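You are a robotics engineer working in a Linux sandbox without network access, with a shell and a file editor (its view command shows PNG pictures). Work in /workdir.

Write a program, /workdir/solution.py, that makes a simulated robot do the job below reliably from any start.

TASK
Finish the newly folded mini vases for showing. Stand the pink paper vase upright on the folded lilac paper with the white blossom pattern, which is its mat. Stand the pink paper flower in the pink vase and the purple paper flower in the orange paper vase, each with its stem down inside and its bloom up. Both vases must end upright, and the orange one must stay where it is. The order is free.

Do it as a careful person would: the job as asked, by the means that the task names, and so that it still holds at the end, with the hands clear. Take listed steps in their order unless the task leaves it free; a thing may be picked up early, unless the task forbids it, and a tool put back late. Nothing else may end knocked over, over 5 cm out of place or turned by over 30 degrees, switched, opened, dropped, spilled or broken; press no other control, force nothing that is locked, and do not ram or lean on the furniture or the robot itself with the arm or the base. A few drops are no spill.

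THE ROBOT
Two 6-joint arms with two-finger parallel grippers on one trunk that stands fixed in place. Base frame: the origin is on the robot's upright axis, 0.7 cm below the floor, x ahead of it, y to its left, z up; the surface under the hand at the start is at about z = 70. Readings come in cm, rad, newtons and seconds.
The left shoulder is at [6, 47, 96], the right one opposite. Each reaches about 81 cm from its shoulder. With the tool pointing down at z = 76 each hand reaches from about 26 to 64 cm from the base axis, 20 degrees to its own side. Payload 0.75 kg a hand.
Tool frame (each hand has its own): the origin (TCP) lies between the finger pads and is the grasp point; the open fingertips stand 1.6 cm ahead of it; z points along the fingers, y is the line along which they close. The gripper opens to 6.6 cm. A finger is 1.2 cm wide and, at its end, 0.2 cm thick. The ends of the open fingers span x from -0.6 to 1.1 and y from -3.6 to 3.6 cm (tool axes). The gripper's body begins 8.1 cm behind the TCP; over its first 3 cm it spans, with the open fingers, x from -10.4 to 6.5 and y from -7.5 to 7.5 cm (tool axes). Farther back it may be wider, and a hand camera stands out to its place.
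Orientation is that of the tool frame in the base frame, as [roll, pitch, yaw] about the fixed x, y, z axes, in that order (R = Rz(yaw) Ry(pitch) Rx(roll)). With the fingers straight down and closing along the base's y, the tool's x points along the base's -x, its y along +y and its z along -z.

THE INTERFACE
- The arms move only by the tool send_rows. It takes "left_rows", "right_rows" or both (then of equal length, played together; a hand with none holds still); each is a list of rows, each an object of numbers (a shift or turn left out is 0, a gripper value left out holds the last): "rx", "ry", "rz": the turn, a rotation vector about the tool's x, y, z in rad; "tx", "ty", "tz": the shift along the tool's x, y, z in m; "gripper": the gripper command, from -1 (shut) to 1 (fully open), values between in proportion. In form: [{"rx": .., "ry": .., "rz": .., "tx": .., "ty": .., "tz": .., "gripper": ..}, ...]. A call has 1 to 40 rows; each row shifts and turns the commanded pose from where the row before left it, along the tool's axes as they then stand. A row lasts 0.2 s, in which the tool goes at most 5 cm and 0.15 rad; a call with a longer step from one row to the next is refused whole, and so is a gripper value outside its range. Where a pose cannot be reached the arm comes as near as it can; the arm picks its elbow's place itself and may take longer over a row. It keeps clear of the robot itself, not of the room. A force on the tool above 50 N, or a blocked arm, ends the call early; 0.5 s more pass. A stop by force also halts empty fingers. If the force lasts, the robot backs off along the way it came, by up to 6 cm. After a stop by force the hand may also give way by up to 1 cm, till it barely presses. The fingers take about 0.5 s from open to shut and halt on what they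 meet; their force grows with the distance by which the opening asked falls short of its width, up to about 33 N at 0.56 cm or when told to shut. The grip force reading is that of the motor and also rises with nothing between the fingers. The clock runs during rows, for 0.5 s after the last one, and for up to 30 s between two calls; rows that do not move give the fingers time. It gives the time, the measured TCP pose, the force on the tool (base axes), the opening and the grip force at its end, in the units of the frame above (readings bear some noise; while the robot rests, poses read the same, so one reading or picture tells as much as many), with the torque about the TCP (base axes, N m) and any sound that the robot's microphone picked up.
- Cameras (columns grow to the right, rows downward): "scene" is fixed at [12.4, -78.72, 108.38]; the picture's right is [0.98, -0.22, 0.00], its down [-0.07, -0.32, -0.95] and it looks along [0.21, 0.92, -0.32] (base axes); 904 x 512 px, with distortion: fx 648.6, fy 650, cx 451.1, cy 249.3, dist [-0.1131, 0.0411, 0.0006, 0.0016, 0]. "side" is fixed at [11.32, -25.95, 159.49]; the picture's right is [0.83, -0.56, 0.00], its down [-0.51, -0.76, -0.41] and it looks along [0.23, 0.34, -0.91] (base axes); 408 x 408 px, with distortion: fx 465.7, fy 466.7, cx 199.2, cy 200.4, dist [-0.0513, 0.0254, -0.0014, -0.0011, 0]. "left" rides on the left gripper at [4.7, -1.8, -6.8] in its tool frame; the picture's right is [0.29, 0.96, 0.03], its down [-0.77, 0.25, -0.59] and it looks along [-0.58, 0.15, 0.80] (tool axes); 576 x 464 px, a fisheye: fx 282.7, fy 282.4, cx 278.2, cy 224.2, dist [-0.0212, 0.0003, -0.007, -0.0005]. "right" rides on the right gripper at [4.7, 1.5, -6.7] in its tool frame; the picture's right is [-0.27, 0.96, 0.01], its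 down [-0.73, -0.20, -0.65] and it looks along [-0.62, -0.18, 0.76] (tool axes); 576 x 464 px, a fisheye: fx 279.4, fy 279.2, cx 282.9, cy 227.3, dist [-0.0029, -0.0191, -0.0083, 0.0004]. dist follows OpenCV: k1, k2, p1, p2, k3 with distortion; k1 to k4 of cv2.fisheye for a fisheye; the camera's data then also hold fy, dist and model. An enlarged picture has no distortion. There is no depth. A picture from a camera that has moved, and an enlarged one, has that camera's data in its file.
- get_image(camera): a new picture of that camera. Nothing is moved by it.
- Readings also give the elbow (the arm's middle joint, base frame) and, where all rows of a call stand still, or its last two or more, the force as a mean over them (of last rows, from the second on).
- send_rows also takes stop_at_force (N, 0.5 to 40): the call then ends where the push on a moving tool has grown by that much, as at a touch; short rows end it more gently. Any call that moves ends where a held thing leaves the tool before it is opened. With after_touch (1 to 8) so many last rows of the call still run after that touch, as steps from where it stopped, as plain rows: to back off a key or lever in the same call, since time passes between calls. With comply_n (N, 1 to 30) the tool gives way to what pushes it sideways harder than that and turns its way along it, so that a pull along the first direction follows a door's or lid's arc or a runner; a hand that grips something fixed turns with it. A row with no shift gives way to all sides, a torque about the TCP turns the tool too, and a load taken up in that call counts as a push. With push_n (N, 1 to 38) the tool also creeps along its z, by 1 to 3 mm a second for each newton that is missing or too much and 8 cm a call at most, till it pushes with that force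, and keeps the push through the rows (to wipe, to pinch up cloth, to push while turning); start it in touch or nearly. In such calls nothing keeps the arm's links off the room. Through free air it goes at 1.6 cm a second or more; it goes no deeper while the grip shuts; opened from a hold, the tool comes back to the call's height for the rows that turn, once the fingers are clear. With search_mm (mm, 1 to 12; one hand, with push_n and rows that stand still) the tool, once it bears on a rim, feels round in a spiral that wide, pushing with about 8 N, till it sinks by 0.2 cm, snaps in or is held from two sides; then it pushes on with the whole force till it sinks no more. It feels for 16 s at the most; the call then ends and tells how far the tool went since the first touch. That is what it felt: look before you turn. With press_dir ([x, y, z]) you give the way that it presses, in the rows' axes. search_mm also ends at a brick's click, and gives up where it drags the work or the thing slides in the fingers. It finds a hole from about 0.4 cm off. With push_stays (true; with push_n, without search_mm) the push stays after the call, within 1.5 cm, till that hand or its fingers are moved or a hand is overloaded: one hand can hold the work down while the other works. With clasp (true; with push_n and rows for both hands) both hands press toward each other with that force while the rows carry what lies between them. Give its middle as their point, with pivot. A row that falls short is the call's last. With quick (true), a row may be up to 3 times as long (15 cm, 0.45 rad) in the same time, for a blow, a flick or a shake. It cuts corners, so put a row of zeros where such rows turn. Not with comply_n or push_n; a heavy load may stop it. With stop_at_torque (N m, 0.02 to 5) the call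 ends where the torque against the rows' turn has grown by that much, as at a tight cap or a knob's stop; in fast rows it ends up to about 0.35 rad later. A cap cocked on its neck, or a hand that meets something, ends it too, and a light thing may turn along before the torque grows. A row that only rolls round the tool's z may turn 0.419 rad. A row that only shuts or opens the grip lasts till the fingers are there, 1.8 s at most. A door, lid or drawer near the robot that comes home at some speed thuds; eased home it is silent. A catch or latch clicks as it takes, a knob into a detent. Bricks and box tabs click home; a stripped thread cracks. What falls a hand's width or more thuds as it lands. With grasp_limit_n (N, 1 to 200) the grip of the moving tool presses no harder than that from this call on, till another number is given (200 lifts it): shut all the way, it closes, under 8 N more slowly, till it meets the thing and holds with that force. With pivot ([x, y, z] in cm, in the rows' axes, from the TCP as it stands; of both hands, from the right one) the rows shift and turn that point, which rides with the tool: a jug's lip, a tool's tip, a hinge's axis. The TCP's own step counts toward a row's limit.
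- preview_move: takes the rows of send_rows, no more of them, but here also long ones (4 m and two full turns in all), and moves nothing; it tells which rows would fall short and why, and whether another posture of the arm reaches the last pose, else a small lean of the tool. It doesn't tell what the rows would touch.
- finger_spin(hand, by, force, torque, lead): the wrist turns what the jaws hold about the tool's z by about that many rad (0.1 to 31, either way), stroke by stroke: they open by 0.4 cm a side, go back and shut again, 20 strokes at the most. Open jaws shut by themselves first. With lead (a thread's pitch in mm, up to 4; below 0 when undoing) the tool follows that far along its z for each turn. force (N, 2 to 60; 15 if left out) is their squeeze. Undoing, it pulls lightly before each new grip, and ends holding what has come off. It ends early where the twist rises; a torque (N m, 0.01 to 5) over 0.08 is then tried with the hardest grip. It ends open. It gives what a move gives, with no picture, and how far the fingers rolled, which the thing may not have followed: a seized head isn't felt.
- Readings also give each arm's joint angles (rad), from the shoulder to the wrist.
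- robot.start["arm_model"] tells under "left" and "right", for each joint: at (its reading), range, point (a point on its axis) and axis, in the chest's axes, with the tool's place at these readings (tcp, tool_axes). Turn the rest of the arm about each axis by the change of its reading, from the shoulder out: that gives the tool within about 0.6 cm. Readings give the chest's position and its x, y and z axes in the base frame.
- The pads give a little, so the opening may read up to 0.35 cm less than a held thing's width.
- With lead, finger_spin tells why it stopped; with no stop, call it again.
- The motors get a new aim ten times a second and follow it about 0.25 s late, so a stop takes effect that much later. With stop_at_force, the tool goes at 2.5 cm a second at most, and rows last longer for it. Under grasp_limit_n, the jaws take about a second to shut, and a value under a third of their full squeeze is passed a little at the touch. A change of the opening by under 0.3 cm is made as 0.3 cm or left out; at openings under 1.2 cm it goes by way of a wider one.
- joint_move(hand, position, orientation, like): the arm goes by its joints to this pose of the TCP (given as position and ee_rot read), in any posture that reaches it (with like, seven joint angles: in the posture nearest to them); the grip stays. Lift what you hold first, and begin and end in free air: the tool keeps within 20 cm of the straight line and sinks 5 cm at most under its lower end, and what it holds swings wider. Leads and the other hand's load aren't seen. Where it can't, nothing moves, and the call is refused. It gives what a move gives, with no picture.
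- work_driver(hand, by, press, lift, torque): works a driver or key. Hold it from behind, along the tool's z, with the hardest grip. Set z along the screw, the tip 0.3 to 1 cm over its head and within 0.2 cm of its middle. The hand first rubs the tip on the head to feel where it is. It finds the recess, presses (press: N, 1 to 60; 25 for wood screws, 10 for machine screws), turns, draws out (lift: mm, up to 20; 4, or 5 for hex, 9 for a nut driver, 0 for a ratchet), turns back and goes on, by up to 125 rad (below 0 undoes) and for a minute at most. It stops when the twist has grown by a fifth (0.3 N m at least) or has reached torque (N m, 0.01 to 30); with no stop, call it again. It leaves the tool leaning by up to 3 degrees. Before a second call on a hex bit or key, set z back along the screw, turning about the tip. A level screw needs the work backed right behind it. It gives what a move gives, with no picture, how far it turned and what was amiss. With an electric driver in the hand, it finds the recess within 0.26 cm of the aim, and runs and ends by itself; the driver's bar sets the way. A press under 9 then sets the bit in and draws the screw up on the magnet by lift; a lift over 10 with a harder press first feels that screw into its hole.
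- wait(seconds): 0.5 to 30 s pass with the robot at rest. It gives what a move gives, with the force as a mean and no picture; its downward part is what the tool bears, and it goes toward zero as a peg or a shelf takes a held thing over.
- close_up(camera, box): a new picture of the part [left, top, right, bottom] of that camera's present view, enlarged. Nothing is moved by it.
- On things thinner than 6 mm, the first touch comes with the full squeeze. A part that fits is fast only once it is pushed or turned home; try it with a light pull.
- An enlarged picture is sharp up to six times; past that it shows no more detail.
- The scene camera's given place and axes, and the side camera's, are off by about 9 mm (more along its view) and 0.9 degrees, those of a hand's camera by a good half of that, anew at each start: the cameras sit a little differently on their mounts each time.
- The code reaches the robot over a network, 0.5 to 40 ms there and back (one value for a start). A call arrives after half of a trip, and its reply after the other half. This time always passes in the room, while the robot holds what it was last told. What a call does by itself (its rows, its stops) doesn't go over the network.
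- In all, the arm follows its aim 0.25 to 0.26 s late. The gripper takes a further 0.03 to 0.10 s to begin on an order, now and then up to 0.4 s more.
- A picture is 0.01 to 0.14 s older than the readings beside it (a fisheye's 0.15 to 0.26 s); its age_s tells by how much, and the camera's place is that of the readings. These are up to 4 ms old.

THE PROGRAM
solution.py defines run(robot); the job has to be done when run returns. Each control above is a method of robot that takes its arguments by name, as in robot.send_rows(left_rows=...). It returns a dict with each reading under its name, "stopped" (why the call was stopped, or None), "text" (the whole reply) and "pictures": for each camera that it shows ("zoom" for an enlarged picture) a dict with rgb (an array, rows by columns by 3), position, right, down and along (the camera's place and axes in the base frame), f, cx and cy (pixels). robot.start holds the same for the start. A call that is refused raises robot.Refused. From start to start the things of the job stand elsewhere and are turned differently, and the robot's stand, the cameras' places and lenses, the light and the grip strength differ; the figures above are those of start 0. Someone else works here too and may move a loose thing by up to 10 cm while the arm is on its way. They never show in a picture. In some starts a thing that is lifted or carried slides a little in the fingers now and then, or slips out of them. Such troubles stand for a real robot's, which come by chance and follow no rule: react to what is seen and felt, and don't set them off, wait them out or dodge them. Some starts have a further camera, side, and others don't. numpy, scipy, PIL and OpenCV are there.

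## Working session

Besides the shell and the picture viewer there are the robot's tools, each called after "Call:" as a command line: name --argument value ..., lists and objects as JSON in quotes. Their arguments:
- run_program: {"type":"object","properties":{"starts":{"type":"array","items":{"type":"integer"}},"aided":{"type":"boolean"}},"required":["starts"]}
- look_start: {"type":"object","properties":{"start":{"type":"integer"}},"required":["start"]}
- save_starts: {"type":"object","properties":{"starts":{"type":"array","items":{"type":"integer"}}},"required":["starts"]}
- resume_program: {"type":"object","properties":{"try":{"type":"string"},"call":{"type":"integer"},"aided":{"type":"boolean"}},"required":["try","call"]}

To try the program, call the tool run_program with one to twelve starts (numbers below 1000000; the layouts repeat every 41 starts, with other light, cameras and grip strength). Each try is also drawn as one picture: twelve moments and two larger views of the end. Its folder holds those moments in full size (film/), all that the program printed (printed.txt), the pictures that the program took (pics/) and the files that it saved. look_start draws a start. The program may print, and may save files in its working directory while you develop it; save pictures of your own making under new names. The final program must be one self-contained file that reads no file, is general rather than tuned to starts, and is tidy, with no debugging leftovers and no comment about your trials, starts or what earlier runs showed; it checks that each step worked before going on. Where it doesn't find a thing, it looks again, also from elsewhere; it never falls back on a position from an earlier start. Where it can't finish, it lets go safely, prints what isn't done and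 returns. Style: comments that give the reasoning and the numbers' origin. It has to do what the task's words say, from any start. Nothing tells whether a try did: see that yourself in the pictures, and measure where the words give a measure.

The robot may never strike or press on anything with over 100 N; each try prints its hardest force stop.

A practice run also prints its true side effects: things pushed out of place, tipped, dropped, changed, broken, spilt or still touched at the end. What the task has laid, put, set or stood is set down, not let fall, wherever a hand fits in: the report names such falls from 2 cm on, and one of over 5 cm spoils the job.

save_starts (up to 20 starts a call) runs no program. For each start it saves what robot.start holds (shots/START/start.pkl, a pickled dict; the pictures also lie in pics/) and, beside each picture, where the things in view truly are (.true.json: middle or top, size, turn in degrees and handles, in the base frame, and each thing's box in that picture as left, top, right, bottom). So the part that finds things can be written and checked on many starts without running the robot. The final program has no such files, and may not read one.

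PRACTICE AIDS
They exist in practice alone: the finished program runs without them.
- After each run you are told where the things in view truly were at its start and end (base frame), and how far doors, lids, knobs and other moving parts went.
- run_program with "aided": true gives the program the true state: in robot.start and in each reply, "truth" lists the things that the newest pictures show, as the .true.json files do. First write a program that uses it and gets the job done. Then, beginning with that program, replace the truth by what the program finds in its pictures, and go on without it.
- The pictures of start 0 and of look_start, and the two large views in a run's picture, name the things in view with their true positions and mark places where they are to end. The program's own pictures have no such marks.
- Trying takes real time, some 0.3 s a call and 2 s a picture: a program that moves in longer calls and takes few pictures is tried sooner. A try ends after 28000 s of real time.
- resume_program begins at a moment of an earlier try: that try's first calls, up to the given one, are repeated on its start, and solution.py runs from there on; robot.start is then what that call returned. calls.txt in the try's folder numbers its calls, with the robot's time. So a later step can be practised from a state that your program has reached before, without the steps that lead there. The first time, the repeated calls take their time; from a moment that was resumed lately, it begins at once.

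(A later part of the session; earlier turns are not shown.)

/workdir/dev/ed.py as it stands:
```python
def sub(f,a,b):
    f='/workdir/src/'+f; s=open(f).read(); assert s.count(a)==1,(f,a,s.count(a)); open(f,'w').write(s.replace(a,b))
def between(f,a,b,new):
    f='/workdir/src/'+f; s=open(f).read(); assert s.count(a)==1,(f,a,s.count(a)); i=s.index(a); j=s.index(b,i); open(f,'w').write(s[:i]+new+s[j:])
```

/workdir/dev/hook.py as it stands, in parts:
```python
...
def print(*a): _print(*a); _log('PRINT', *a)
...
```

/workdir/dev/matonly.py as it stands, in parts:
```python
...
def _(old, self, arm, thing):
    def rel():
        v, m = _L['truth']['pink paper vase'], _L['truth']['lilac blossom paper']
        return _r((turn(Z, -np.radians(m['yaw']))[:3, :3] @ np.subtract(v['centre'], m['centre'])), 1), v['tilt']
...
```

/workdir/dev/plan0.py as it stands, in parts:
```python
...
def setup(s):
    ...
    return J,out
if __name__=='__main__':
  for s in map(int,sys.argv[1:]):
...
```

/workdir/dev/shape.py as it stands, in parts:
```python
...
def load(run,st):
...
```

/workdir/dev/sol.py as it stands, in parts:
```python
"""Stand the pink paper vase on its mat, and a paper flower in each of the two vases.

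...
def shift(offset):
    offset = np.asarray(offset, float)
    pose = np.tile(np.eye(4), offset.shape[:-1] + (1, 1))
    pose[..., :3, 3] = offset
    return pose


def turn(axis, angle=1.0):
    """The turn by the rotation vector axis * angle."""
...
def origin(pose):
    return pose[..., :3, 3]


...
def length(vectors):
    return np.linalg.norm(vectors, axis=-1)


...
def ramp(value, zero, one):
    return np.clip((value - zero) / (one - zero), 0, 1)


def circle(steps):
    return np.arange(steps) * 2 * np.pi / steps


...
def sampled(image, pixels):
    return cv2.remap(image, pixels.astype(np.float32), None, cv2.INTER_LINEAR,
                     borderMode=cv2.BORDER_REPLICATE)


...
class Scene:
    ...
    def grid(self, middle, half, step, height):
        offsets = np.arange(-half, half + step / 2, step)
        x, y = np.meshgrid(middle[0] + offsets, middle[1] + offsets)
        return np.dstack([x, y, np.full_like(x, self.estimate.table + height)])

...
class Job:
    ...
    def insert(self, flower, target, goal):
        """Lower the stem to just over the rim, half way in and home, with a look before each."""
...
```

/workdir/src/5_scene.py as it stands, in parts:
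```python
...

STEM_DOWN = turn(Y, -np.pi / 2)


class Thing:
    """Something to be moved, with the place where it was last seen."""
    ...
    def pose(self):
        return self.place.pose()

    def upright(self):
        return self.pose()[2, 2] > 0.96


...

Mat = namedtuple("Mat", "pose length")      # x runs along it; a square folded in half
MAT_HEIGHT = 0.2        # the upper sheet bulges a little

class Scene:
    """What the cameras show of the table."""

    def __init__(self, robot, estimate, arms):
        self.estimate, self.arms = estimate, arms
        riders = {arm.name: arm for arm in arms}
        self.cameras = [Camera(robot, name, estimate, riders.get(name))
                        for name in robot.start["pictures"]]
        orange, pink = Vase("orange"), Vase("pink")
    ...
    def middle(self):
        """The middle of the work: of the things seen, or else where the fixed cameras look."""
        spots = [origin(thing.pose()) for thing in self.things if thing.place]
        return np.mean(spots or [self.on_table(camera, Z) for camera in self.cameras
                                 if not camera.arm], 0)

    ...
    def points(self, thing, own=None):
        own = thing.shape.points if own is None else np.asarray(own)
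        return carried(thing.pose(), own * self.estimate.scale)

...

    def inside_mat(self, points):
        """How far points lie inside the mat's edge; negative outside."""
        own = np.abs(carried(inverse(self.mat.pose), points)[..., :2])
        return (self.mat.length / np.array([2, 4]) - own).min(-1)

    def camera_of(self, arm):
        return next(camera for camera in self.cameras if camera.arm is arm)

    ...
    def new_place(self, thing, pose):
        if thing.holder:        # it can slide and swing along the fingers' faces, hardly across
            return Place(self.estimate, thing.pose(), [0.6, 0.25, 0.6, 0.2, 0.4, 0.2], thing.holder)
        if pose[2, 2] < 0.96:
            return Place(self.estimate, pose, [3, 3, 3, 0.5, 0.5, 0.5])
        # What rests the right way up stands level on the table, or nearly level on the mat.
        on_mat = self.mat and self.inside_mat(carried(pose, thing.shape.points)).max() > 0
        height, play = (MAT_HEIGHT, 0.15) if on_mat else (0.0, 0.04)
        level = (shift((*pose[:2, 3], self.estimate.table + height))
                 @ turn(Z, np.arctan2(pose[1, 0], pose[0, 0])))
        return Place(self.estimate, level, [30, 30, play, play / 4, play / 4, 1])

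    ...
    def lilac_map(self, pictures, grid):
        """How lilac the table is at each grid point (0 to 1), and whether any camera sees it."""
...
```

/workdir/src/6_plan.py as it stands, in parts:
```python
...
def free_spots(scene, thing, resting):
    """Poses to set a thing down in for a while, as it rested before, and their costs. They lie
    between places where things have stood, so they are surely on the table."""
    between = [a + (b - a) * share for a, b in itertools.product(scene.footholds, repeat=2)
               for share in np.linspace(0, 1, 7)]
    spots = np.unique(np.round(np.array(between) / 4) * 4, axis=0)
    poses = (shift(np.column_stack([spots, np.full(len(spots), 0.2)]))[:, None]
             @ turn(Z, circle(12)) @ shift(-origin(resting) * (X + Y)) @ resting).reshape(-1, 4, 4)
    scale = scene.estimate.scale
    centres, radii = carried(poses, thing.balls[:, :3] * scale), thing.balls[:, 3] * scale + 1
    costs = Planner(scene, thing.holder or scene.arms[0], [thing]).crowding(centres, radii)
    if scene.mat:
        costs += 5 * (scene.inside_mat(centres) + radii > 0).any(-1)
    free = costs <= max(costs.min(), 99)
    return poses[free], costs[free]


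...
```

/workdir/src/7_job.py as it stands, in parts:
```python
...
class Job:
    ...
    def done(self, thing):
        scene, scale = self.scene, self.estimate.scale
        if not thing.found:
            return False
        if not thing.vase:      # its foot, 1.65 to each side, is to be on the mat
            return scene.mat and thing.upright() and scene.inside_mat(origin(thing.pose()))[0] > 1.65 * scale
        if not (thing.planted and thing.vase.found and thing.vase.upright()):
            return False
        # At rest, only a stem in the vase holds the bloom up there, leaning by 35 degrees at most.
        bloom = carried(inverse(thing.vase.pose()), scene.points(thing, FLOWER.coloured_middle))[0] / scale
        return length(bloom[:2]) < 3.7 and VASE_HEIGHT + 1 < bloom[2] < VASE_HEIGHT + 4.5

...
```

View /workdir/pics/a.png

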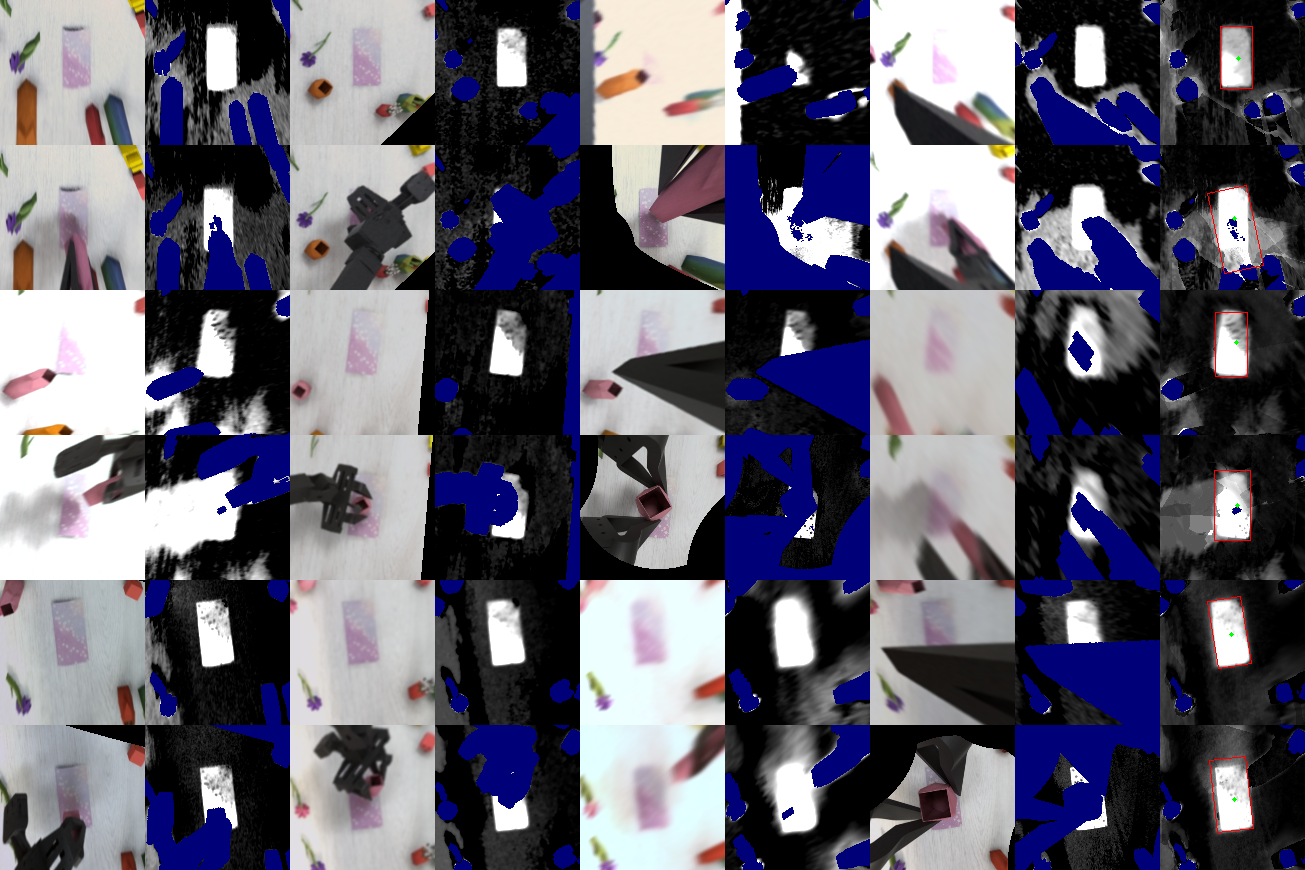

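```bash
cd /workdir && cat > dev/mattest.py <<'EOF'
import sys, glob, pickle, numpy as np, cv2, itertools
sys.path.insert(0,'dev')
from sol import *
offs=np.arange(-12,12.1,.25); offsets=np.dstack([*np.meshgrid(offs,offs),np.zeros((len(offs),)*2)])
AREAS=[(s,a,ramp((s/np.array([2,4])-np.abs(offsets@turn(Z,a)[:3,:2])).min(-1),-.125,.125).astype(np.float32)) for s,a in itertools.product(np.arange(12,20.5,.7),circle(120)[:60])]
def fit(votes,grid):
    best=-1e9
    for s,a,area in AREAS:
        sc=cv2.filter2D(votes.astype(np.float32),-1,area,borderType=cv2.BORDER_CONSTANT)
        if sc.max()>best: best=sc.max(); r=(grid.reshape(-1,3)[sc.argmax()],a,s,best/ (3*s*4))
    return r
def tinge(rgb):
    r,g,b=cv2.split(rgb.astype(np.float32)); return np.minimum(r+b-2*g,4*(b-g))/(r+b+.01)
def hp(D,k,clip):
    tot=0;w=0
    for c,(l,V) in D['maps'].items():
        V=V.astype(np.float32); T=tinge(D['rgb'][c])
        m=cv2.blur(T*V,(k,k))/(cv2.blur(V,(k,k))+1e-6)
        tot=tot+V*np.clip((T-m)/clip,-1,1); w=w+V
    return tot,w
V={'old':lambda D:D['all'][1]*(D['all'][0]-.35),
   'hp13':lambda D:hp(D,13,.05)[0],
   'hp21':lambda D:hp(D,21,.05)[0],
   'hp13n':lambda D:(lambda t,w:t/np.maximum(w,1))(*hp(D,13,.05)),
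   'hp21n':lambda D:(lambda t,w:t/np.maximum(w,1))(*hp(D,21,.05))}
if __name__=='__main__':
  print(list(V))
  for f in sorted(sum((glob.glob(f'runs/{r}_start*/mat_*.pkl') for r in sys.argv[1:]),[])):
    D=pickle.load(open(f,'rb')); t=D['truth']['lilac blossom paper']
    off=D['pink']-D['truth']['pink paper vase']['centre']
    out=f[9:-4].replace('start','').replace('mat_','')
    for n,v in V.items():
        p,a,s,q=fit(v(D),D['grid']); e=p-t['centre']-off
        out+=f" | {e[0]:4.1f} {e[1]:4.1f} {np.degrees(a):3.0f} {s:4.1f} {q:3.1f}"
    print(out)
  print(t)
EOF
time python dev/mattest.py 046
```

```text
['old', 'hp13', 'hp21', 'hp13n', 'hp21n']
135/021 | -0.9  0.2  84 14.8 4.1 | -0.6 -0.1  87 14.1 5.8 | -0.6 -0.3  87 14.8 8.9 | -0.6 -0.1  87 14.1 1.9 | -0.9 -0.1  84 14.1 3.1
135/079 | -0.1  0.3  87 14.8 4.7 | -0.1 -0.2  87 14.8 3.8 | -0.1 -0.2  87 14.8 5.6 | -0.1 -0.2  87 14.8 2.2 | -0.1 -0.2  87 14.8 3.3
144/024 | -0.4  0.0  93 14.8 4.6 | -0.4 -0.2  93 14.1 5.8 | -0.4  0.0  93 14.1 9.7 | -0.4 -0.2  93 14.1 1.9 | -0.4  0.0  93 14.1 3.2
144/077 | -0.2 -0.2  93 14.8 4.6 | -0.2 -0.2  93 14.1 3.4 | -0.2 -0.2  93 14.1 5.2 | -0.2 -0.2  93 14.1 2.2 | -0.2 -0.2  93 14.1 3.5
147/025 | -0.3  0.1  84 16.2 5.0 | -0.3 -0.1  84 16.2 3.8 | -0.3 -0.1  84 16.2 6.4 | -0.3 -0.1  84 16.2 1.9 | -0.3 -0.1  84 16.2 3.2
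147/084 | -0.3  0.1  84 16.2 4.8 | -0.3  0.1  84 15.5 4.2 | -0.3 -0.2  84 16.2 6.4 | -0.3  0.1  84 15.5 2.2 | -0.3 -0.2  84 16.2 3.4
150/025 | -0.6  0.3  90 14.8 3.5 | -0.4 -0.2  93 14.1 4.7 | -0.4 -0.2  93 14.1 7.8 | -0.4 -0.2  93 14.1 1.6 | -0.4  0.1  93 14.1 2.6
150/082 | -0.2  0.0  93 14.8 4.5 | -0.2  0.0  93 14.1 3.5 | -0.2  0.0  93 14.1 6.0 | -0.2  0.0  93 14.1 2.1 | -0.2  0.0  93 14.1 3.8
154/022 | -1.0  0.1  93 16.2 3.9 | -0.2 -0.2  96 15.5 5.2 | -0.5 -0.2  96 15.5 9.4 | -0.2 -0.2  96 15.5 1.4 | -0.5  0.1  96 15.5 2.5
154/071 | -0.5 -0.2  96 16.2 4.6 | -0.3 -0.2  99 16.2 4.6 | -0.5 -0.2  96 16.2 7.9 | -0.3 -0.2  99 16.2 1.8 | -0.5 -0.2  96 16.2 3.1
159/025 | -0.3 -0.0  90 15.5 4.1 | -0.3 -0.0  90 14.1 7.5 | -0.3 -0.3  90 14.8 12.1 | -0.3 -0.0  90 14.1 2.0 | -0.3 -0.3  90 14.8 3.2
159/079 |  0.2  2.9  78 20.4 5.8 | -0.3 -0.1  90 14.8 6.6 | -0.3 -0.1  90 14.8 10.2 | -0.3 -0.1  90 14.8 2.9 | -0.3 -0.1  90 14.8 4.5
31/026 | -0.9  0.3  90 16.2 4.7 | -0.4  0.1  96 15.5 5.4 | -0.4  0.1  96 15.5 9.1 | -0.4  0.1  96 15.5 1.8 | -0.4  0.1  96 15.5 3.2
31/077 | -1.2 -0.2  90 17.6 5.2 | -0.2  0.1  96 15.5 4.3 | -0.9 -0.2  90 16.2 7.2 | -0.2  0.1  96 15.5 2.1 | -0.2  0.1  96 15.5 3.6
65/026 | -0.3  0.1  81 16.9 5.9 | -0.0  0.1  84 15.5 6.8 | -0.0 -0.2  84 16.2 11.7 | -0.0  0.1  84 15.5 2.0 | -0.0 -0.2  84 16.2 3.4
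65/087 | -0.8 -0.7  84 18.3 5.6 | -0.3  0.0  84 15.5 5.9 | -0.3  0.0  84 15.5 9.7 | -0.3  0.0  84 15.5 2.2 | -0.3  0.0  84 15.5 3.8
{'name': 'lilac blossom paper', 'centre': [67.8, -16.5, 78.7], 'corners': [[70.7, -24.7, 78.6], [72.3, -9.1, 78.6], [64.5, -8.3, 78.8], [62.9, -23.9, 78.8]], 'top_z': 79.0, 'own_corners': [[72.3, -9.1, 78.6], [70.7, -24.7, 78.6], [70.7, -24.7, 78.6], [72.3, -9.1, 78.6]], 'lies_open': 0.51}
real	1m47.552s
user	1m47.047s
sys	0m0.576s
```

```bash
cd /workdir && cp -r src src_045 && cat dev/plan0.py; ls dev; cat dev/ed.py; sed -n 1,70p src/3_estimate.py
```

```text
import sys; sys.path.insert(0,'/workdir/dev')
from sol import *
from summ import truth
import pickle, time
class R:
    Refused=Exception
def setup(s):
    r=R(); r.start=pickle.load(open(f'/workdir/shots/{s}/start.pkl','rb')); T=truth(s)
    J=Job(r); E=J.estimate; sc=J.scene
    f=T.get('pink paper flower') or T['purple paper flower']
    E.values[0]=f['foot_top_z'][0]; E.values[1]=f['size'][0]/10
    for t in sc.things:
        tt=T.get(t.name[4:].replace(' ',' paper '))
        if tt:
            t.place=Place(E,shift((*tt['centre'][:2],E.table))@turn(Z,np.radians(tt['yaw'])),[1]*6); t.found=True; sc.footholds.append(np.array(tt['centre'][:2]))
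    pics={c:c.lens for c in sc.cameras}
    return J,T,pics
def prep(s):
    J,T,pics=setup(s); sc=J.scene
    ok=sc.find_mat(pics); sc.map_clutter(pics)
    m=T['lilac blossom paper']
    out=f"{s} mat {ok and round(length((origin(sc.mat.pose)-m['centre'])[:2]),1)} |"
    c=np.array(m['corners']); d=max(c[1]-c[0],c[2]-c[1],key=length); sc.mat=Mat(shift(m['centre'])@turn(Z,np.arctan2(d[1],d[0])),length(d)); sc.footholds.append(np.array(m['centre'][:2]))
    for a in 2*J.arms:
        try: a.joints=Planner(sc,a).route(lookout(sc,a,24))[-1]
        except Setback as e: out+=f' STUCK {a.name}'
    return J,out
if __name__=='__main__':
  for s in map(int,sys.argv[1:]):
    J,out=prep(s); sc=J.scene
    for t in J.steps:
        v=t.vase
        if not t.found or (v and not v.found): out+=' ?'; continue
        try:
            t0=time.time(); mv=best_move(sc,t,InVase(sc,v) if v else OnMat(sc),[])
            out+=f" {mv.arm.name[0]}{'T' if isinstance(mv.target,OnTable) else ''} {mv.cost:.1f}"+(f" a{np.degrees(np.arcsin(-mv.grip[0,2])):.0f}" if v else '')+(f" {time.time()-t0:.0f}s" if time.time()-t0>3 else '')+' |'
        except Setback as e: out+=' NONE |'
        t.place=Place(J.estimate,sc.mat.pose if not v else v.pose()@shift(5*Z)@STEM_DOWN,[1]*6)
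    print(out,flush=True)
an3.py
an4.py
an7.py
base0.py
brief.sh
clear.py
col.py
drop.py
ed.py
eng0.py
exp1.py
exp10.py
exp11.py
exp12.py
exp2.py
exp3.py
exp4.py
exp5.py
exp6.py
exp7.py
exp8.py
exp9.py
fing.py
fing2.py
fing3.py
herr.py
herr2.py
hook.py
kin0.py
lag.py
lay.py
lg.sh
mat0.py
matonly.py
mattest.py
matview.py
mk.sh
mont.py
ov.py
plan0.py
rect.py
rel.py
s2.py
shape.pkl
shape.py
sol.py
summ.py
def sub(f,a,b):
    f='/workdir/src/'+f; s=open(f).read(); assert s.count(a)==1,(f,a,s.count(a)); open(f,'w').write(s.replace(a,b))
def between(f,a,b,new):
    f='/workdir/src/'+f; s=open(f).read(); assert s.count(a)==1,(f,a,s.count(a)); i=s.index(a); j=s.index(b,i); open(f,'w').write(s[:i]+new+s[j:])
# ---------------------------------------------------------------------------------------------
# One estimate of everything that is uncertain
# ---------------------------------------------------------------------------------------------

class Estimate:
    """Robust least squares over all sightings so far.

    The unknowns are the errors of cameras and arms, the table's height, the things' scale, and a
    place for each look at a thing, since it may have been moved between two looks.
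    """

    def __init__(self):
        self.values, self.means, self.spreads = np.zeros((3, 0))
        self.sightings = []
        # Only loose guesses for a table and for mini vases; the cameras settle both.
        self.table_index = self.unknowns([10.0], [75.0])
        self.scale_index = self.unknowns([0.2], [1.05])

    table = property(lambda self: self.values[self.table_index[0]])
    scale = property(lambda self: self.values[self.scale_index[0]])

    def unknowns(self, spreads, means=0.0):
        index = len(self.values) + np.arange(len(spreads))
        means = np.broadcast_to(means, len(spreads))
        self.values, self.means = np.append(self.values, means), np.append(self.means, means)
        self.spreads = np.append(self.spreads, spreads)
        return index

    def solve(self):
        for step in range(12):
            matrix = np.diag(self.spreads ** -2)
            pull = (self.means - self.values) / self.spreads ** 2
            for sighting in self.sightings:
                index = sighting.index
                trials = np.tile(self.values, (len(index) + 1, 1))
                trials[np.arange(len(index)) + 1, index] += 1e-5
                misses = sighting.miss(trials)
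                slope = (misses[1:] - misses[0]).T / 1e-5
                # A new sighting is far off at first, so outliers are discounted only later.
                trusted = step < 2 and sighting.error is None
                weight = 1.0 if trusted else 1 / (1 + misses[0] @ misses[0] / 25)
                matrix[np.ix_(index, index)] += weight * slope.T @ slope
                pull[index] -= weight * slope.T @ misses[0]
            change = np.linalg.solve(matrix, pull)
            self.values = self.values + change
            if step >= 2 and change @ pull < 0.05:
                break
        for sighting in self.sightings:
            sighting.error = length(sighting.miss(self.values))

    def add(self, sightings):
        """Take in new sightings, and return those that agree with the rest."""
        kept, before = list(sightings), self.values
        self.sightings += kept
        while kept:
            self.solve()
            worst = max(kept, key=lambda sighting: sighting.error)
            if worst.error < 7:       # standard deviations over six numbers; about 2.5 is usual
                break
            kept.remove(worst)
            self.sightings.remove(worst)
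            self.values = before
            for sighting in kept:
                sighting.error = None
        return kept


class Place:
    """An unknown pose near a guess: over the table or, with a holder, in that arm's tool frame."""
```

```bash
cd /workdir && PYTHONPATH=dev python - <<'EOF'
from ed import *
between('5_scene.py','    def lilac_map(self, pictures, grid):','    def map_clutter','''    def lilac_map(self, pictures, grid, span):
        """How much more lilac each grid point is than a square of span points round it, from -1
        to 1. Only the contrast counts, as the arms' soft shadows have a tinge of their own."""
        total, weight = np.zeros((2, *grid.shape[:2]), np.float32)
        for camera, picture in pictures.items():
            pixels, inside = camera.pixels(grid)
            red, green, blue = cv2.split(picture.rgb)
            # Lilac has more red and blue than green; red paper that shines has more red only.
            tinge = np.minimum(red + blue - 2 * green, 4 * (blue - green)) / (red + blue + 0.01)
            tinge = sampled(tinge, pixels)
            pale = ((picture.value > 0.4) & (picture.saturation < 0.27)
                    & (picture.mask("pink") < 0.2)).astype(np.float32)
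            plain = np.float32(inside & (sampled(cv2.erode(pale, np.ones((5, 5))), pixels) > 0.5))
            around = cv2.blur(plain * tinge, (span, span)) / (cv2.blur(plain, (span, span)) + 1e-6)
            # The print fades from a tinge of 0.15 to 0.05 over the table's own.
            total += plain * np.clip((tinge - around) / 0.05, -1, 1)
            weight += plain
        return total / np.maximum(weight, 1)

    def find_mat(self, pictures):
        """Look for the mat where it last lay, and else round the most lilac patch."""
        if self.mat and self.outline_mat(pictures, origin(self.mat.pose)):
            return True
        grid = self.grid(self.middle(), 50, 0.5, MAT_HEIGHT)
        patches = cv2.blur(self.lilac_map(pictures, grid, 51), (11, 11))
        return self.outline_mat(pictures, grid.reshape(-1, 3)[patches.argmax()])

    def outline_mat(self, pictures, spot):
        """Find the 2:1 rectangle that best outlines what is lilac near a spot."""
        grid = self.grid(spot, 18, 0.25, MAT_HEIGHT)
        votes = self.lilac_map(pictures, grid, 13)
        offsets = self.grid((0, 0), 12, 0.25, 0)
        best = 0
        for side, angle in itertools.product(np.arange(12, 20.5, 0.7), circle(120)[:60]):
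            own = np.abs(offsets @ turn(Z, angle)[:3, :2])
            area = np.float32(ramp((side / np.array([2, 4]) - own).min(-1), -0.125, 0.125))
            scores = cv2.filter2D(votes, -1, area, borderType=cv2.BORDER_CONSTANT)
            if scores.max() > best:
                best = scores.max()
                self.mat = Mat(shift(grid.reshape(-1, 3)[scores.argmax()]) @ turn(Z, angle), side)
        return best / 12 / self.mat.length if best else 0

''')
EOF
dev/mk.sh >/dev/null
cat > dev/mat1.py <<'EOF'
import sys; sys.path.insert(0,'/workdir/dev')
from plan0 import *
cv2.setNumThreads(1)
for s in map(int,sys.argv[1:]):
    J,T,pics=setup(s); sc=J.scene; m=T['lilac blossom paper']; c=np.array(m['corners']); L=max(length(c[1]-c[0]),length(c[2]-c[1]))
    out=f"{s} L/s {L/J.estimate.scale:.1f}"
    for names in (('scene','left','right'),('scene','side','left','right')):
        P={k:p for k,p in pics.items() if k.name in names}
        if 'side' in names and len(P)==3: continue
        grid=sc.grid(sc.middle(),50,.5,MAT_HEIGHT); pt=cv2.blur(sc.lilac_map(P,grid,51),(11,11))
        d=length((grid-m['centre'])[...,:2]); out+=' ||'
        for mask in (d<9,d>28):
            i=(pt*mask).argmax(); sc.mat=None; q=sc.outline_mat(P,grid.reshape(-1,3)[i])
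            out+=f" p{pt.ravel()[i]:.2f} q{q:.2f}"
            if d.ravel()[i]<9: out+=f" e{length((origin(sc.mat.pose)-c.mean(0))[:2]):.1f} dL{sc.mat.length-L:4.1f} |"
        out+=f" o{(pt*(d>9)).max():.2f}"
    print(out,flush=True)
EOF
(python dev/mat1.py $(seq 0 21) > /tmp/a.txt &  python dev/mat1.py $(seq 22 42) 66 107 > /tmp/b.txt; wait); cat /tmp/a.txt /tmp/b.txt
```

```text
0 L/s 15.3 || p1.00 q1.80 e1.5 dL 0.2 | p0.76 q1.09 o0.77 || p0.97 q1.21 e1.4 dL 0.9 | p0.75 q1.46 o0.75
1 L/s 14.7 || p0.75 q0.76 e1.8 dL 2.4 | p0.38 q1.14 o0.38 || p0.79 q0.98 e0.5 dL 0.3 | p0.36 q0.55 o0.36
2 L/s 13.5 || p0.38 q0.76 e4.2 dL 0.5 | p0.68 q1.06 o0.68 || p0.59 q0.78 e0.7 dL-0.2 | p0.68 q1.06 o0.68
3 L/s 13.2 || p1.00 q1.81 e1.7 dL-0.3 | p0.52 q1.33 o0.52 || p0.98 q1.17 e1.1 dL-1.7 | p0.53 q1.32 o0.53
4 L/s 13.3 || p0.93 q1.29 e3.2 dL-0.7 | p0.61 q0.46 o0.61 || p0.94 q1.24 e1.3 dL-0.0 | p0.63 q0.67 o0.63
5 L/s 15.2 || p0.87 q1.24 e3.1 dL-0.4 | p0.36 q0.86 o0.36 || p0.82 q0.85 e3.0 dL-0.4 | p0.36 q0.86 o0.36
6 L/s 13.8 || p0.67 q0.88 e1.2 dL 0.8 | p0.51 q1.27 o0.51 || p0.77 q1.07 e0.8 dL 0.1 | p0.49 q0.12 o0.49
7 L/s 14.7 || p0.96 q1.04 e1.6 dL 0.4 | p0.67 q0.43 o0.67 || p0.96 q1.18 e0.7 dL-1.0 | p0.67 q0.43 o0.67
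8 L/s 15.1 || p0.99 q1.13 e1.3 dL 0.1 | p0.33 q0.99 o0.33 || p0.99 q1.15 e0.6 dL 0.1 | p0.35 q0.44 o0.35
9 L/s 14.6 || p0.95 q1.34 e1.5 dL 0.2 | p0.99 q1.27 o0.99 || p0.95 q1.44 e1.4 dL 0.2 | p0.97 q1.02 o0.97
10 L/s 15.1 || p1.00 q1.88 e3.7 dL-0.5 | p0.49 q0.76 o0.99 || p1.00 q1.43 e3.5 dL 0.2 | p0.41 q1.03 o0.69
11 L/s 15.3 || p0.97 q1.48 e2.0 dL-0.4 | p0.48 q1.29 o0.64 || p0.97 q1.06 e2.5 dL-1.1 | p0.32 q1.01 o0.43
12 L/s 15.0 || p1.00 q1.90 e0.8 dL-0.4 | p0.54 q0.97 o0.54 || p0.98 q1.39 e0.7 dL 0.3 | p0.38 q0.73 o0.38
13 L/s 13.4 || p0.85 q1.08 e1.2 dL-0.5 | p0.79 q0.83 o0.79 || p0.85 q0.99 e1.2 dL-0.5 | p0.79 q0.83 o0.79
14 L/s 13.8 || p1.00 q1.88 e2.0 dL 0.7 | p0.47 q0.99 o0.47 || p1.00 q1.27 e0.7 dL 0.0 | p0.47 q0.86 o0.47
15 L/s 13.3 || p0.68 q0.87 e3.2 dL-0.6 | p0.83 q1.55 o0.83 || p0.78 q0.90 e3.1 dL-0.6 | p0.65 q1.54 o0.65
16 L/s 14.8 || p0.97 q1.12 e2.6 dL-1.4 | p1.00 q1.77 o1.00 || p0.95 q1.00 e0.3 dL-0.0 | p0.65 q1.12 o0.65
17 L/s 14.9 || p1.00 q1.21 e0.8 dL-0.4 | p0.82 q0.69 o0.82 || p0.99 q1.20 e1.4 dL-0.4 | p0.82 q0.85 o0.82
18 L/s 13.8 || p1.00 q1.69 e3.0 dL-0.8 | p1.00 q1.05 o1.00 || p0.99 q1.52 e1.2 dL-0.8 | p1.00 q1.05 o1.00
19 L/s 14.0 || p0.96 q1.41 e0.8 dL 0.4 | p0.80 q1.86 o0.80 || p0.96 q1.34 e0.7 dL 0.4 | p0.72 q1.87 o0.72
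20 L/s 13.9 || p1.00 q1.68 e1.8 dL-0.2 | p0.41 q0.91 o0.47 || p1.00 q1.27 e1.7 dL 0.5 | p0.56 q1.00 o0.56
21 L/s 13.6 || p0.86 q0.85 e2.1 dL-0.0 | p0.93 q1.35 o0.93 || p0.89 q0.97 e0.4 dL-0.0 | p0.65 q1.11 o0.65
22 L/s 13.5 || p1.00 q1.05 e2.1 dL 1.0 | p0.39 q0.21 o0.50 || p1.00 q1.40 e1.6 dL 0.3 | p0.30 q0.75 o0.45
23 L/s 13.5 || p0.87 q1.06 e1.6 dL 0.2 | p1.00 q0.87 o1.00 || p0.82 q1.00 e1.1 dL 0.2 | p1.00 q0.90 o1.00
24 L/s 14.9 || p1.00 q1.82 e2.0 dL-0.9 | p0.40 q1.26 o0.66 || p1.00 q1.46 e1.5 dL 0.5 | p0.36 q0.23 o0.43
25 L/s 14.8 || p1.00 q1.37 e5.9 dL-0.6 | p0.88 q0.49 o0.88 || p0.88 q1.46 e1.2 dL-0.6 | p0.88 q0.41 o0.88
26 L/s 13.8 || p0.71 q1.14 e3.5 dL-3.3 | p0.76 q1.26 o0.76 || p0.81 q0.89 e0.8 dL-0.5 | p0.76 q1.20 o0.76
27 L/s 15.0 || p0.70 q0.80 e3.0 dL-0.0 | p0.50 q0.37 o0.50 || p0.76 q0.75 e2.3 dL-0.0 | p0.50 q0.37 o0.50
28 L/s 13.9 || p0.96 q1.36 e2.3 dL 0.2 | p0.74 q0.84 o0.74 || p0.94 q1.10 e1.1 dL 0.2 | p0.77 q0.74 o0.77
29 L/s 14.1 || p0.92 q1.36 e1.2 dL 0.3 | p0.57 q0.25 o0.57 || p0.93 q1.49 e0.6 dL 0.3 | p0.56 q0.26 o0.56
30 L/s 13.6 || p0.99 q1.47 e0.6 dL 0.2 | p0.40 q1.10 o0.41 || p0.99 q1.58 e0.4 dL 0.2 | p0.42 q0.93 o0.42
31 L/s 14.9 || p0.98 q1.27 e3.7 dL-0.0 | p0.69 q0.44 o0.69 || p0.84 q0.93 e3.6 dL-0.7 | p0.50 q0.34 o0.50
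32 L/s 13.8 || p0.96 q1.08 e1.9 dL 1.0 | p0.35 q1.33 o0.35 || p0.96 q1.15 e1.1 dL 0.3 | p0.32 q1.22 o0.32
33 L/s 13.2 || p0.96 q1.07 e1.1 dL-0.4 | p0.76 q0.86 o0.76 || p0.97 q1.28 e0.9 dL-0.4 | p0.76 q0.85 o0.76
34 L/s 15.1 || p0.66 q1.23 e1.2 dL 0.5 | p0.30 q1.14 o0.30 || p0.77 q1.03 e1.3 dL 0.5 | p0.25 q0.19 o0.25
35 L/s 15.0 || p1.00 q2.06 e1.4 dL 0.1 | p0.43 q1.41 o0.43 || p1.00 q1.60 e1.2 dL 0.1 | p0.43 q1.16 o0.43
36 L/s 13.3 || p0.94 q0.98 e1.4 dL-0.1 | p0.53 q1.25 o0.53 || p0.95 q1.03 e0.1 dL-0.1 | p0.54 q0.84 o0.54
37 L/s 13.8 || p0.92 q0.83 e3.2 dL 4.1 | p0.47 q1.28 o0.47 || p0.94 q1.26 e0.8 dL-0.1 | p0.43 q1.14 o0.43
38 L/s 15.5 || p0.93 q1.26 e1.9 dL-0.7 | p0.74 q0.55 o0.74 || p0.92 q1.18 e0.7 dL 0.0 | p0.69 q0.64 o0.69
39 L/s 14.6 || p1.00 q1.93 e3.0 dL 1.3 | p0.98 q1.05 o0.98 || p0.98 q1.25 e0.6 dL-0.1 | p0.98 q1.05 o0.98
40 L/s 13.7 || p0.96 q1.40 e1.3 dL 0.3 | p0.87 q0.71 o0.87 || p0.95 q1.11 e1.7 dL 0.3 | p0.83 q0.80 o0.83
41 L/s 15.3 || p0.99 q1.44 e2.1 dL 0.2 | p0.53 q1.07 o0.53 || p0.96 q1.13 e1.9 dL 0.9 | p0.56 q1.05 o0.56
42 L/s 14.7 || p0.81 q0.95 e2.1 dL 3.1 | p0.79 q0.41 o0.79 || p0.82 q1.00 e3.5 dL 0.3 | p0.78 q0.49 o0.78
66 L/s 14.8 || p0.86 q0.90 e2.1 dL-0.6 | p1.00 q1.35 o1.00 || p0.90 q0.96 e2.1 dL-0.6 | p0.98 q1.05 o0.98
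107 L/s 14.8 || p0.99 q1.99 e0.9 dL 0.1 | p0.60 q0.46 o0.60 || p0.99 q1.34 e0.3 dL 0.1 | p0.32 q0.29 o0.32
```

```bash
cd /workdir && cp src_045/5_scene.py src/5_scene.py && PYTHONPATH=dev python - <<'EOF'
from ed import *
between('5_scene.py','    def lilac_map(self, pictures, grid):','    def map_clutter','''    def lilac_map(self, pictures, grid):
        """For each grid point: how lilac it is (0 to 1), how much more so than the 13 by 13 points
        round it (-1 to 1), and whether any camera sees it."""
        lilac, contrast, witnesses = np.zeros((3, *grid.shape[:2]), np.float32)
        for camera, picture in pictures.items():
            pixels, inside = camera.pixels(grid)
            red, green, blue = cv2.split(picture.rgb)
            # Lilac has more red and blue than green; red paper that shines has more red only.
            tinge = np.minimum(red + blue - 2 * green, 4 * (blue - green)) / (red + blue + 0.01)
            tinge = sampled(tinge, pixels)
            pale = np.float32((picture.value > 0.4) & (picture.saturation < 0.27)
                              & (picture.mask("pink") < 0.2))
            plain = np.float32(inside & (sampled(cv2.erode(pale, np.ones((5, 5))), pixels) > 0.5))
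            if plain.any():
                # The print fades from a tinge of 0.15 to 0.05 over the table's own.
                lilac += plain * ramp(tinge - np.percentile(tinge[plain > 0], 40), 0, 0.07)
                around = cv2.blur(plain * tinge, (13, 13)) / (cv2.blur(plain, (13, 13)) + 1e-6)
                contrast += plain * np.clip((tinge - around) / 0.05, -1, 1)
                witnesses += plain
        return lilac / witnesses.clip(1), contrast / witnesses.clip(1), witnesses > 0

    def find_mat(self, pictures):
        """Look for the mat where it last lay, and else round the most lilac patch."""
        if self.mat and self.outline_mat(pictures, origin(self.mat.pose)):
            return True
        grid = self.grid(self.middle(), 50, 0.5, MAT_HEIGHT)
        lilac, _, _ = self.lilac_map(pictures, grid)
        standing_out = cv2.blur(lilac, (11, 11)) - cv2.blur(lilac, (51, 51))
        return self.outline_mat(pictures, grid.reshape(-1, 3)[standing_out.argmax()])

    def outline_mat(self, pictures, spot):
        """Measure the mat near a spot. False if it isn't there."""
        grid = self.grid(spot, 18, MAT_STEP, MAT_HEIGHT)
        lilac, contrast, seen = self.lilac_map(pictures, grid)
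        # Lilac votes 0.65 for a rectangle, so over a third of it must be seen lilac.
        rough = self.rectangle(grid, seen * (lilac - 0.35), 0.22)
        if rough:
            # An arm's shadow has a tinge too and swells it, but only the paper has a sharp edge.
            self.mat = self.rectangle(grid, contrast * (rough.margin(grid) > -2), 0) or rough
        return bool(rough)

    def rectangle(self, grid, votes, least):
        """The mat that covers the most votes, with at least this many for each of its points."""
        offsets = self.grid((0, 0), 12, MAT_STEP, 0)
        best, most = None, 0
        for side, angle in itertools.product(np.arange(12, 20.5, 0.7), circle(120)[:60]):
            area = ramp(Mat(turn(Z, angle), side).margin(offsets), -MAT_STEP / 2, MAT_STEP / 2)
            sums = cv2.filter2D(np.float32(votes), -1, area, borderType=cv2.BORDER_CONSTANT)
            if sums.max() > max(most, least * area.sum()):
                middle, most = grid.reshape(-1, 3)[sums.argmax()], sums.max()
                best = Mat(shift(middle) @ turn(Z, angle), side)
        return best

''')
between('5_scene.py','Mat = namedtuple(','class Scene:','''class Mat(namedtuple("Mat", "pose length")):
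    """A square folded in half; x runs along it."""

    def margin(self, points):
        """How far points lie inside its edge; negative outside."""
        own = np.abs((points - origin(self.pose)) @ self.pose[:3, :2])
        return (self.length / np.array([2, 4]) - own).min(-1)


''')
sub('5_scene.py','STEM_DOWN = turn(Y, -np.pi / 2)\n','''STEM_DOWN = turn(Y, -np.pi / 2)
MAT_HEIGHT = 0.2        # the upper sheet bulges a little
MAT_STEP = 0.25         # of the grid on which it is measured: about a pixel of a fixed camera
''')
between('5_scene.py','    def inside_mat(self, points):','    def camera_of','')
sub('5_scene.py','self.mat and self.inside_mat(carried','self.mat and self.mat.margin(carried')
sub('6_plan.py','scene.inside_mat(centres)','scene.mat.margin(centres)')
sub('7_job.py','''            return scene.mat and thing.upright() and scene.inside_mat(origin(thing.pose()))[0] > 1.65 * scale
''','''            return (scene.mat and thing.upright()
                    and scene.mat.margin(origin(thing.pose())) > 1.65 * scale)
''')
EOF
grep -n inside_mat src/*.py; dev/mk.sh
cat > dev/mat1.py <<'EOF'
import sys; sys.path.insert(0,'/workdir/dev')
from plan0 import *
cv2.setNumThreads(1)
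got=[]; old=Scene.rectangle
def rect(self,*a): got.append(old(self,*a)); return got[-1]
Scene.rectangle=rect
for s in map(int,sys.argv[1:]):
    J,T,pics=setup(s); sc=J.scene; m=T['lilac blossom paper']; c=np.array(m['corners']); L=max(length(c[1]-c[0]),length(c[2]-c[1]))
    out=f"{s}"
    for names in (('scene','left','right'),('scene','side','left','right')):
        P={k:p for k,p in pics.items() if k.name in names}
        got.clear(); sc.mat=None; t=time.time(); sc.find_mat(P); out+=' |'
        for g in got: out+=f" {length((origin(g.pose)-c.mean(0))[:2]):.1f}/{g.length-L:.1f}" if g else ' none'
    print(out,flush=True)
print(time.time()-t)
EOF
(python dev/mat1.py $(seq 0 21) > /tmp/a.txt &  python dev/mat1.py $(seq 22 42) 66 107 > /tmp/b.txt; wait); paste /tmp/a.txt /tmp/b.txt
```

```text
1602 dev/sol.py
0 | 2.2/0.2 1.5/0.2 | 1.6/0.2 1.4/0.9	22 | 2.5/1.7 2.1/1.0 | 1.7/1.0 1.6/0.3
1 | 2.1/2.4 1.8/2.4 | 1.3/1.7 0.5/0.3	23 | 3.1/0.9 1.6/0.2 | 1.5/0.9 1.1/0.2
2 | none | 1.9/-0.2 0.7/-0.2	24 | 2.0/-0.2 2.0/-0.9 | 1.6/1.2 1.5/0.5
3 | 1.9/0.4 1.7/-0.3 | 0.2/0.4 1.1/-1.7	25 | 5.2/-0.6 5.9/-0.6 | 1.2/0.1 1.2/-0.6
4 | 1.2/0.7 1.5/-0.0 | 0.9/0.7 1.3/-0.0	26 | 1.7/-0.5 2.9/1.6 | 0.8/0.2 0.8/-0.5
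5 | 2.5/0.3 3.1/-0.4 | 1.5/0.3 3.0/-0.4	27 | 0.7/2.8 3.0/-0.0 | 1.6/1.4 2.3/-0.0
6 | 3.2/0.8 1.2/0.8 | 1.6/0.8 0.8/0.1	28 | 1.2/2.3 2.3/0.2 | 0.8/2.3 1.1/0.2
7 | 1.5/1.1 1.6/0.4 | 0.6/1.1 0.7/-1.0	29 | 0.6/1.0 1.2/0.3 | 0.6/1.0 0.6/0.3
8 | 1.3/1.5 1.3/0.1 | 0.8/0.8 0.6/0.1	30 | 0.7/0.9 0.6/0.2 | 0.4/0.9 0.4/0.2
9 | 1.3/0.9 1.5/0.2 | 1.3/0.9 1.4/0.2	31 | 4.1/0.7 3.7/-0.0 | 3.6/-0.0 3.6/-0.7
10 | 3.2/1.6 3.7/-0.5 | 3.0/1.6 3.5/0.2	32 | 1.7/1.0 1.9/1.0 | 1.0/1.0 1.1/0.3
11 | 2.5/0.3 2.0/-0.4 | 2.2/0.3 2.5/-1.1	33 | 2.0/1.0 1.1/-0.4 | 1.6/1.0 0.9/-0.4
12 | 0.7/1.0 0.8/-0.4 | 0.2/1.7 0.7/0.3	34 | 1.0/-0.2 1.2/0.5 | 0.3/1.2 1.3/0.5
13 | 1.2/0.2 1.2/-0.5 | 0.7/0.9 1.2/-0.5	35 | 1.8/0.1 1.4/0.1 | 1.6/0.1 1.2/0.1
14 | 1.5/0.7 2.0/0.7 | 0.2/0.7 0.7/0.0	36 | 0.6/0.6 1.4/-0.1 | 0.3/0.6 0.1/-0.1
15 | 3.0/0.8 3.0/0.1 | 1.3/1.5 3.1/-0.6	37 | 2.4/1.3 3.2/4.1 | 1.4/0.6 0.8/-0.1
16 | 1.9/0.7 2.6/-1.4 | 1.2/0.7 0.3/-0.0	38 | 1.4/-0.7 1.9/-0.7 | 0.4/0.0 0.7/0.0
17 | 0.3/0.3 0.8/-0.4 | 1.2/0.3 1.4/-0.4	39 | 2.8/2.0 3.0/1.3 | 1.5/2.0 0.6/-0.1
18 | 2.1/0.6 3.0/-0.8 | 1.4/0.6 1.2/-0.8	40 | 1.4/1.7 1.3/0.3 | 1.7/1.0 1.7/0.3
19 | 0.4/0.4 0.8/0.4 | 1.1/1.1 0.7/0.4	41 | 2.6/0.9 2.1/0.2 | 2.2/0.9 1.9/0.9
20 | 2.1/1.2 1.8/-0.2 | 1.9/1.2 1.7/0.5	42 | 3.1/2.4 1.6/3.8 | 3.2/1.7 3.5/0.3
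21 | 1.4/-1.4 2.1/-0.0 | 0.6/-0.0 0.4/-0.0	66 | 1.9/1.5 2.1/-0.6 | 1.2/0.8 2.1/-0.6
3.3885111808776855	107 | 0.8/0.1 0.9/0.1 | 0.4/0.1 0.3/0.1
	3.331662178039551
```

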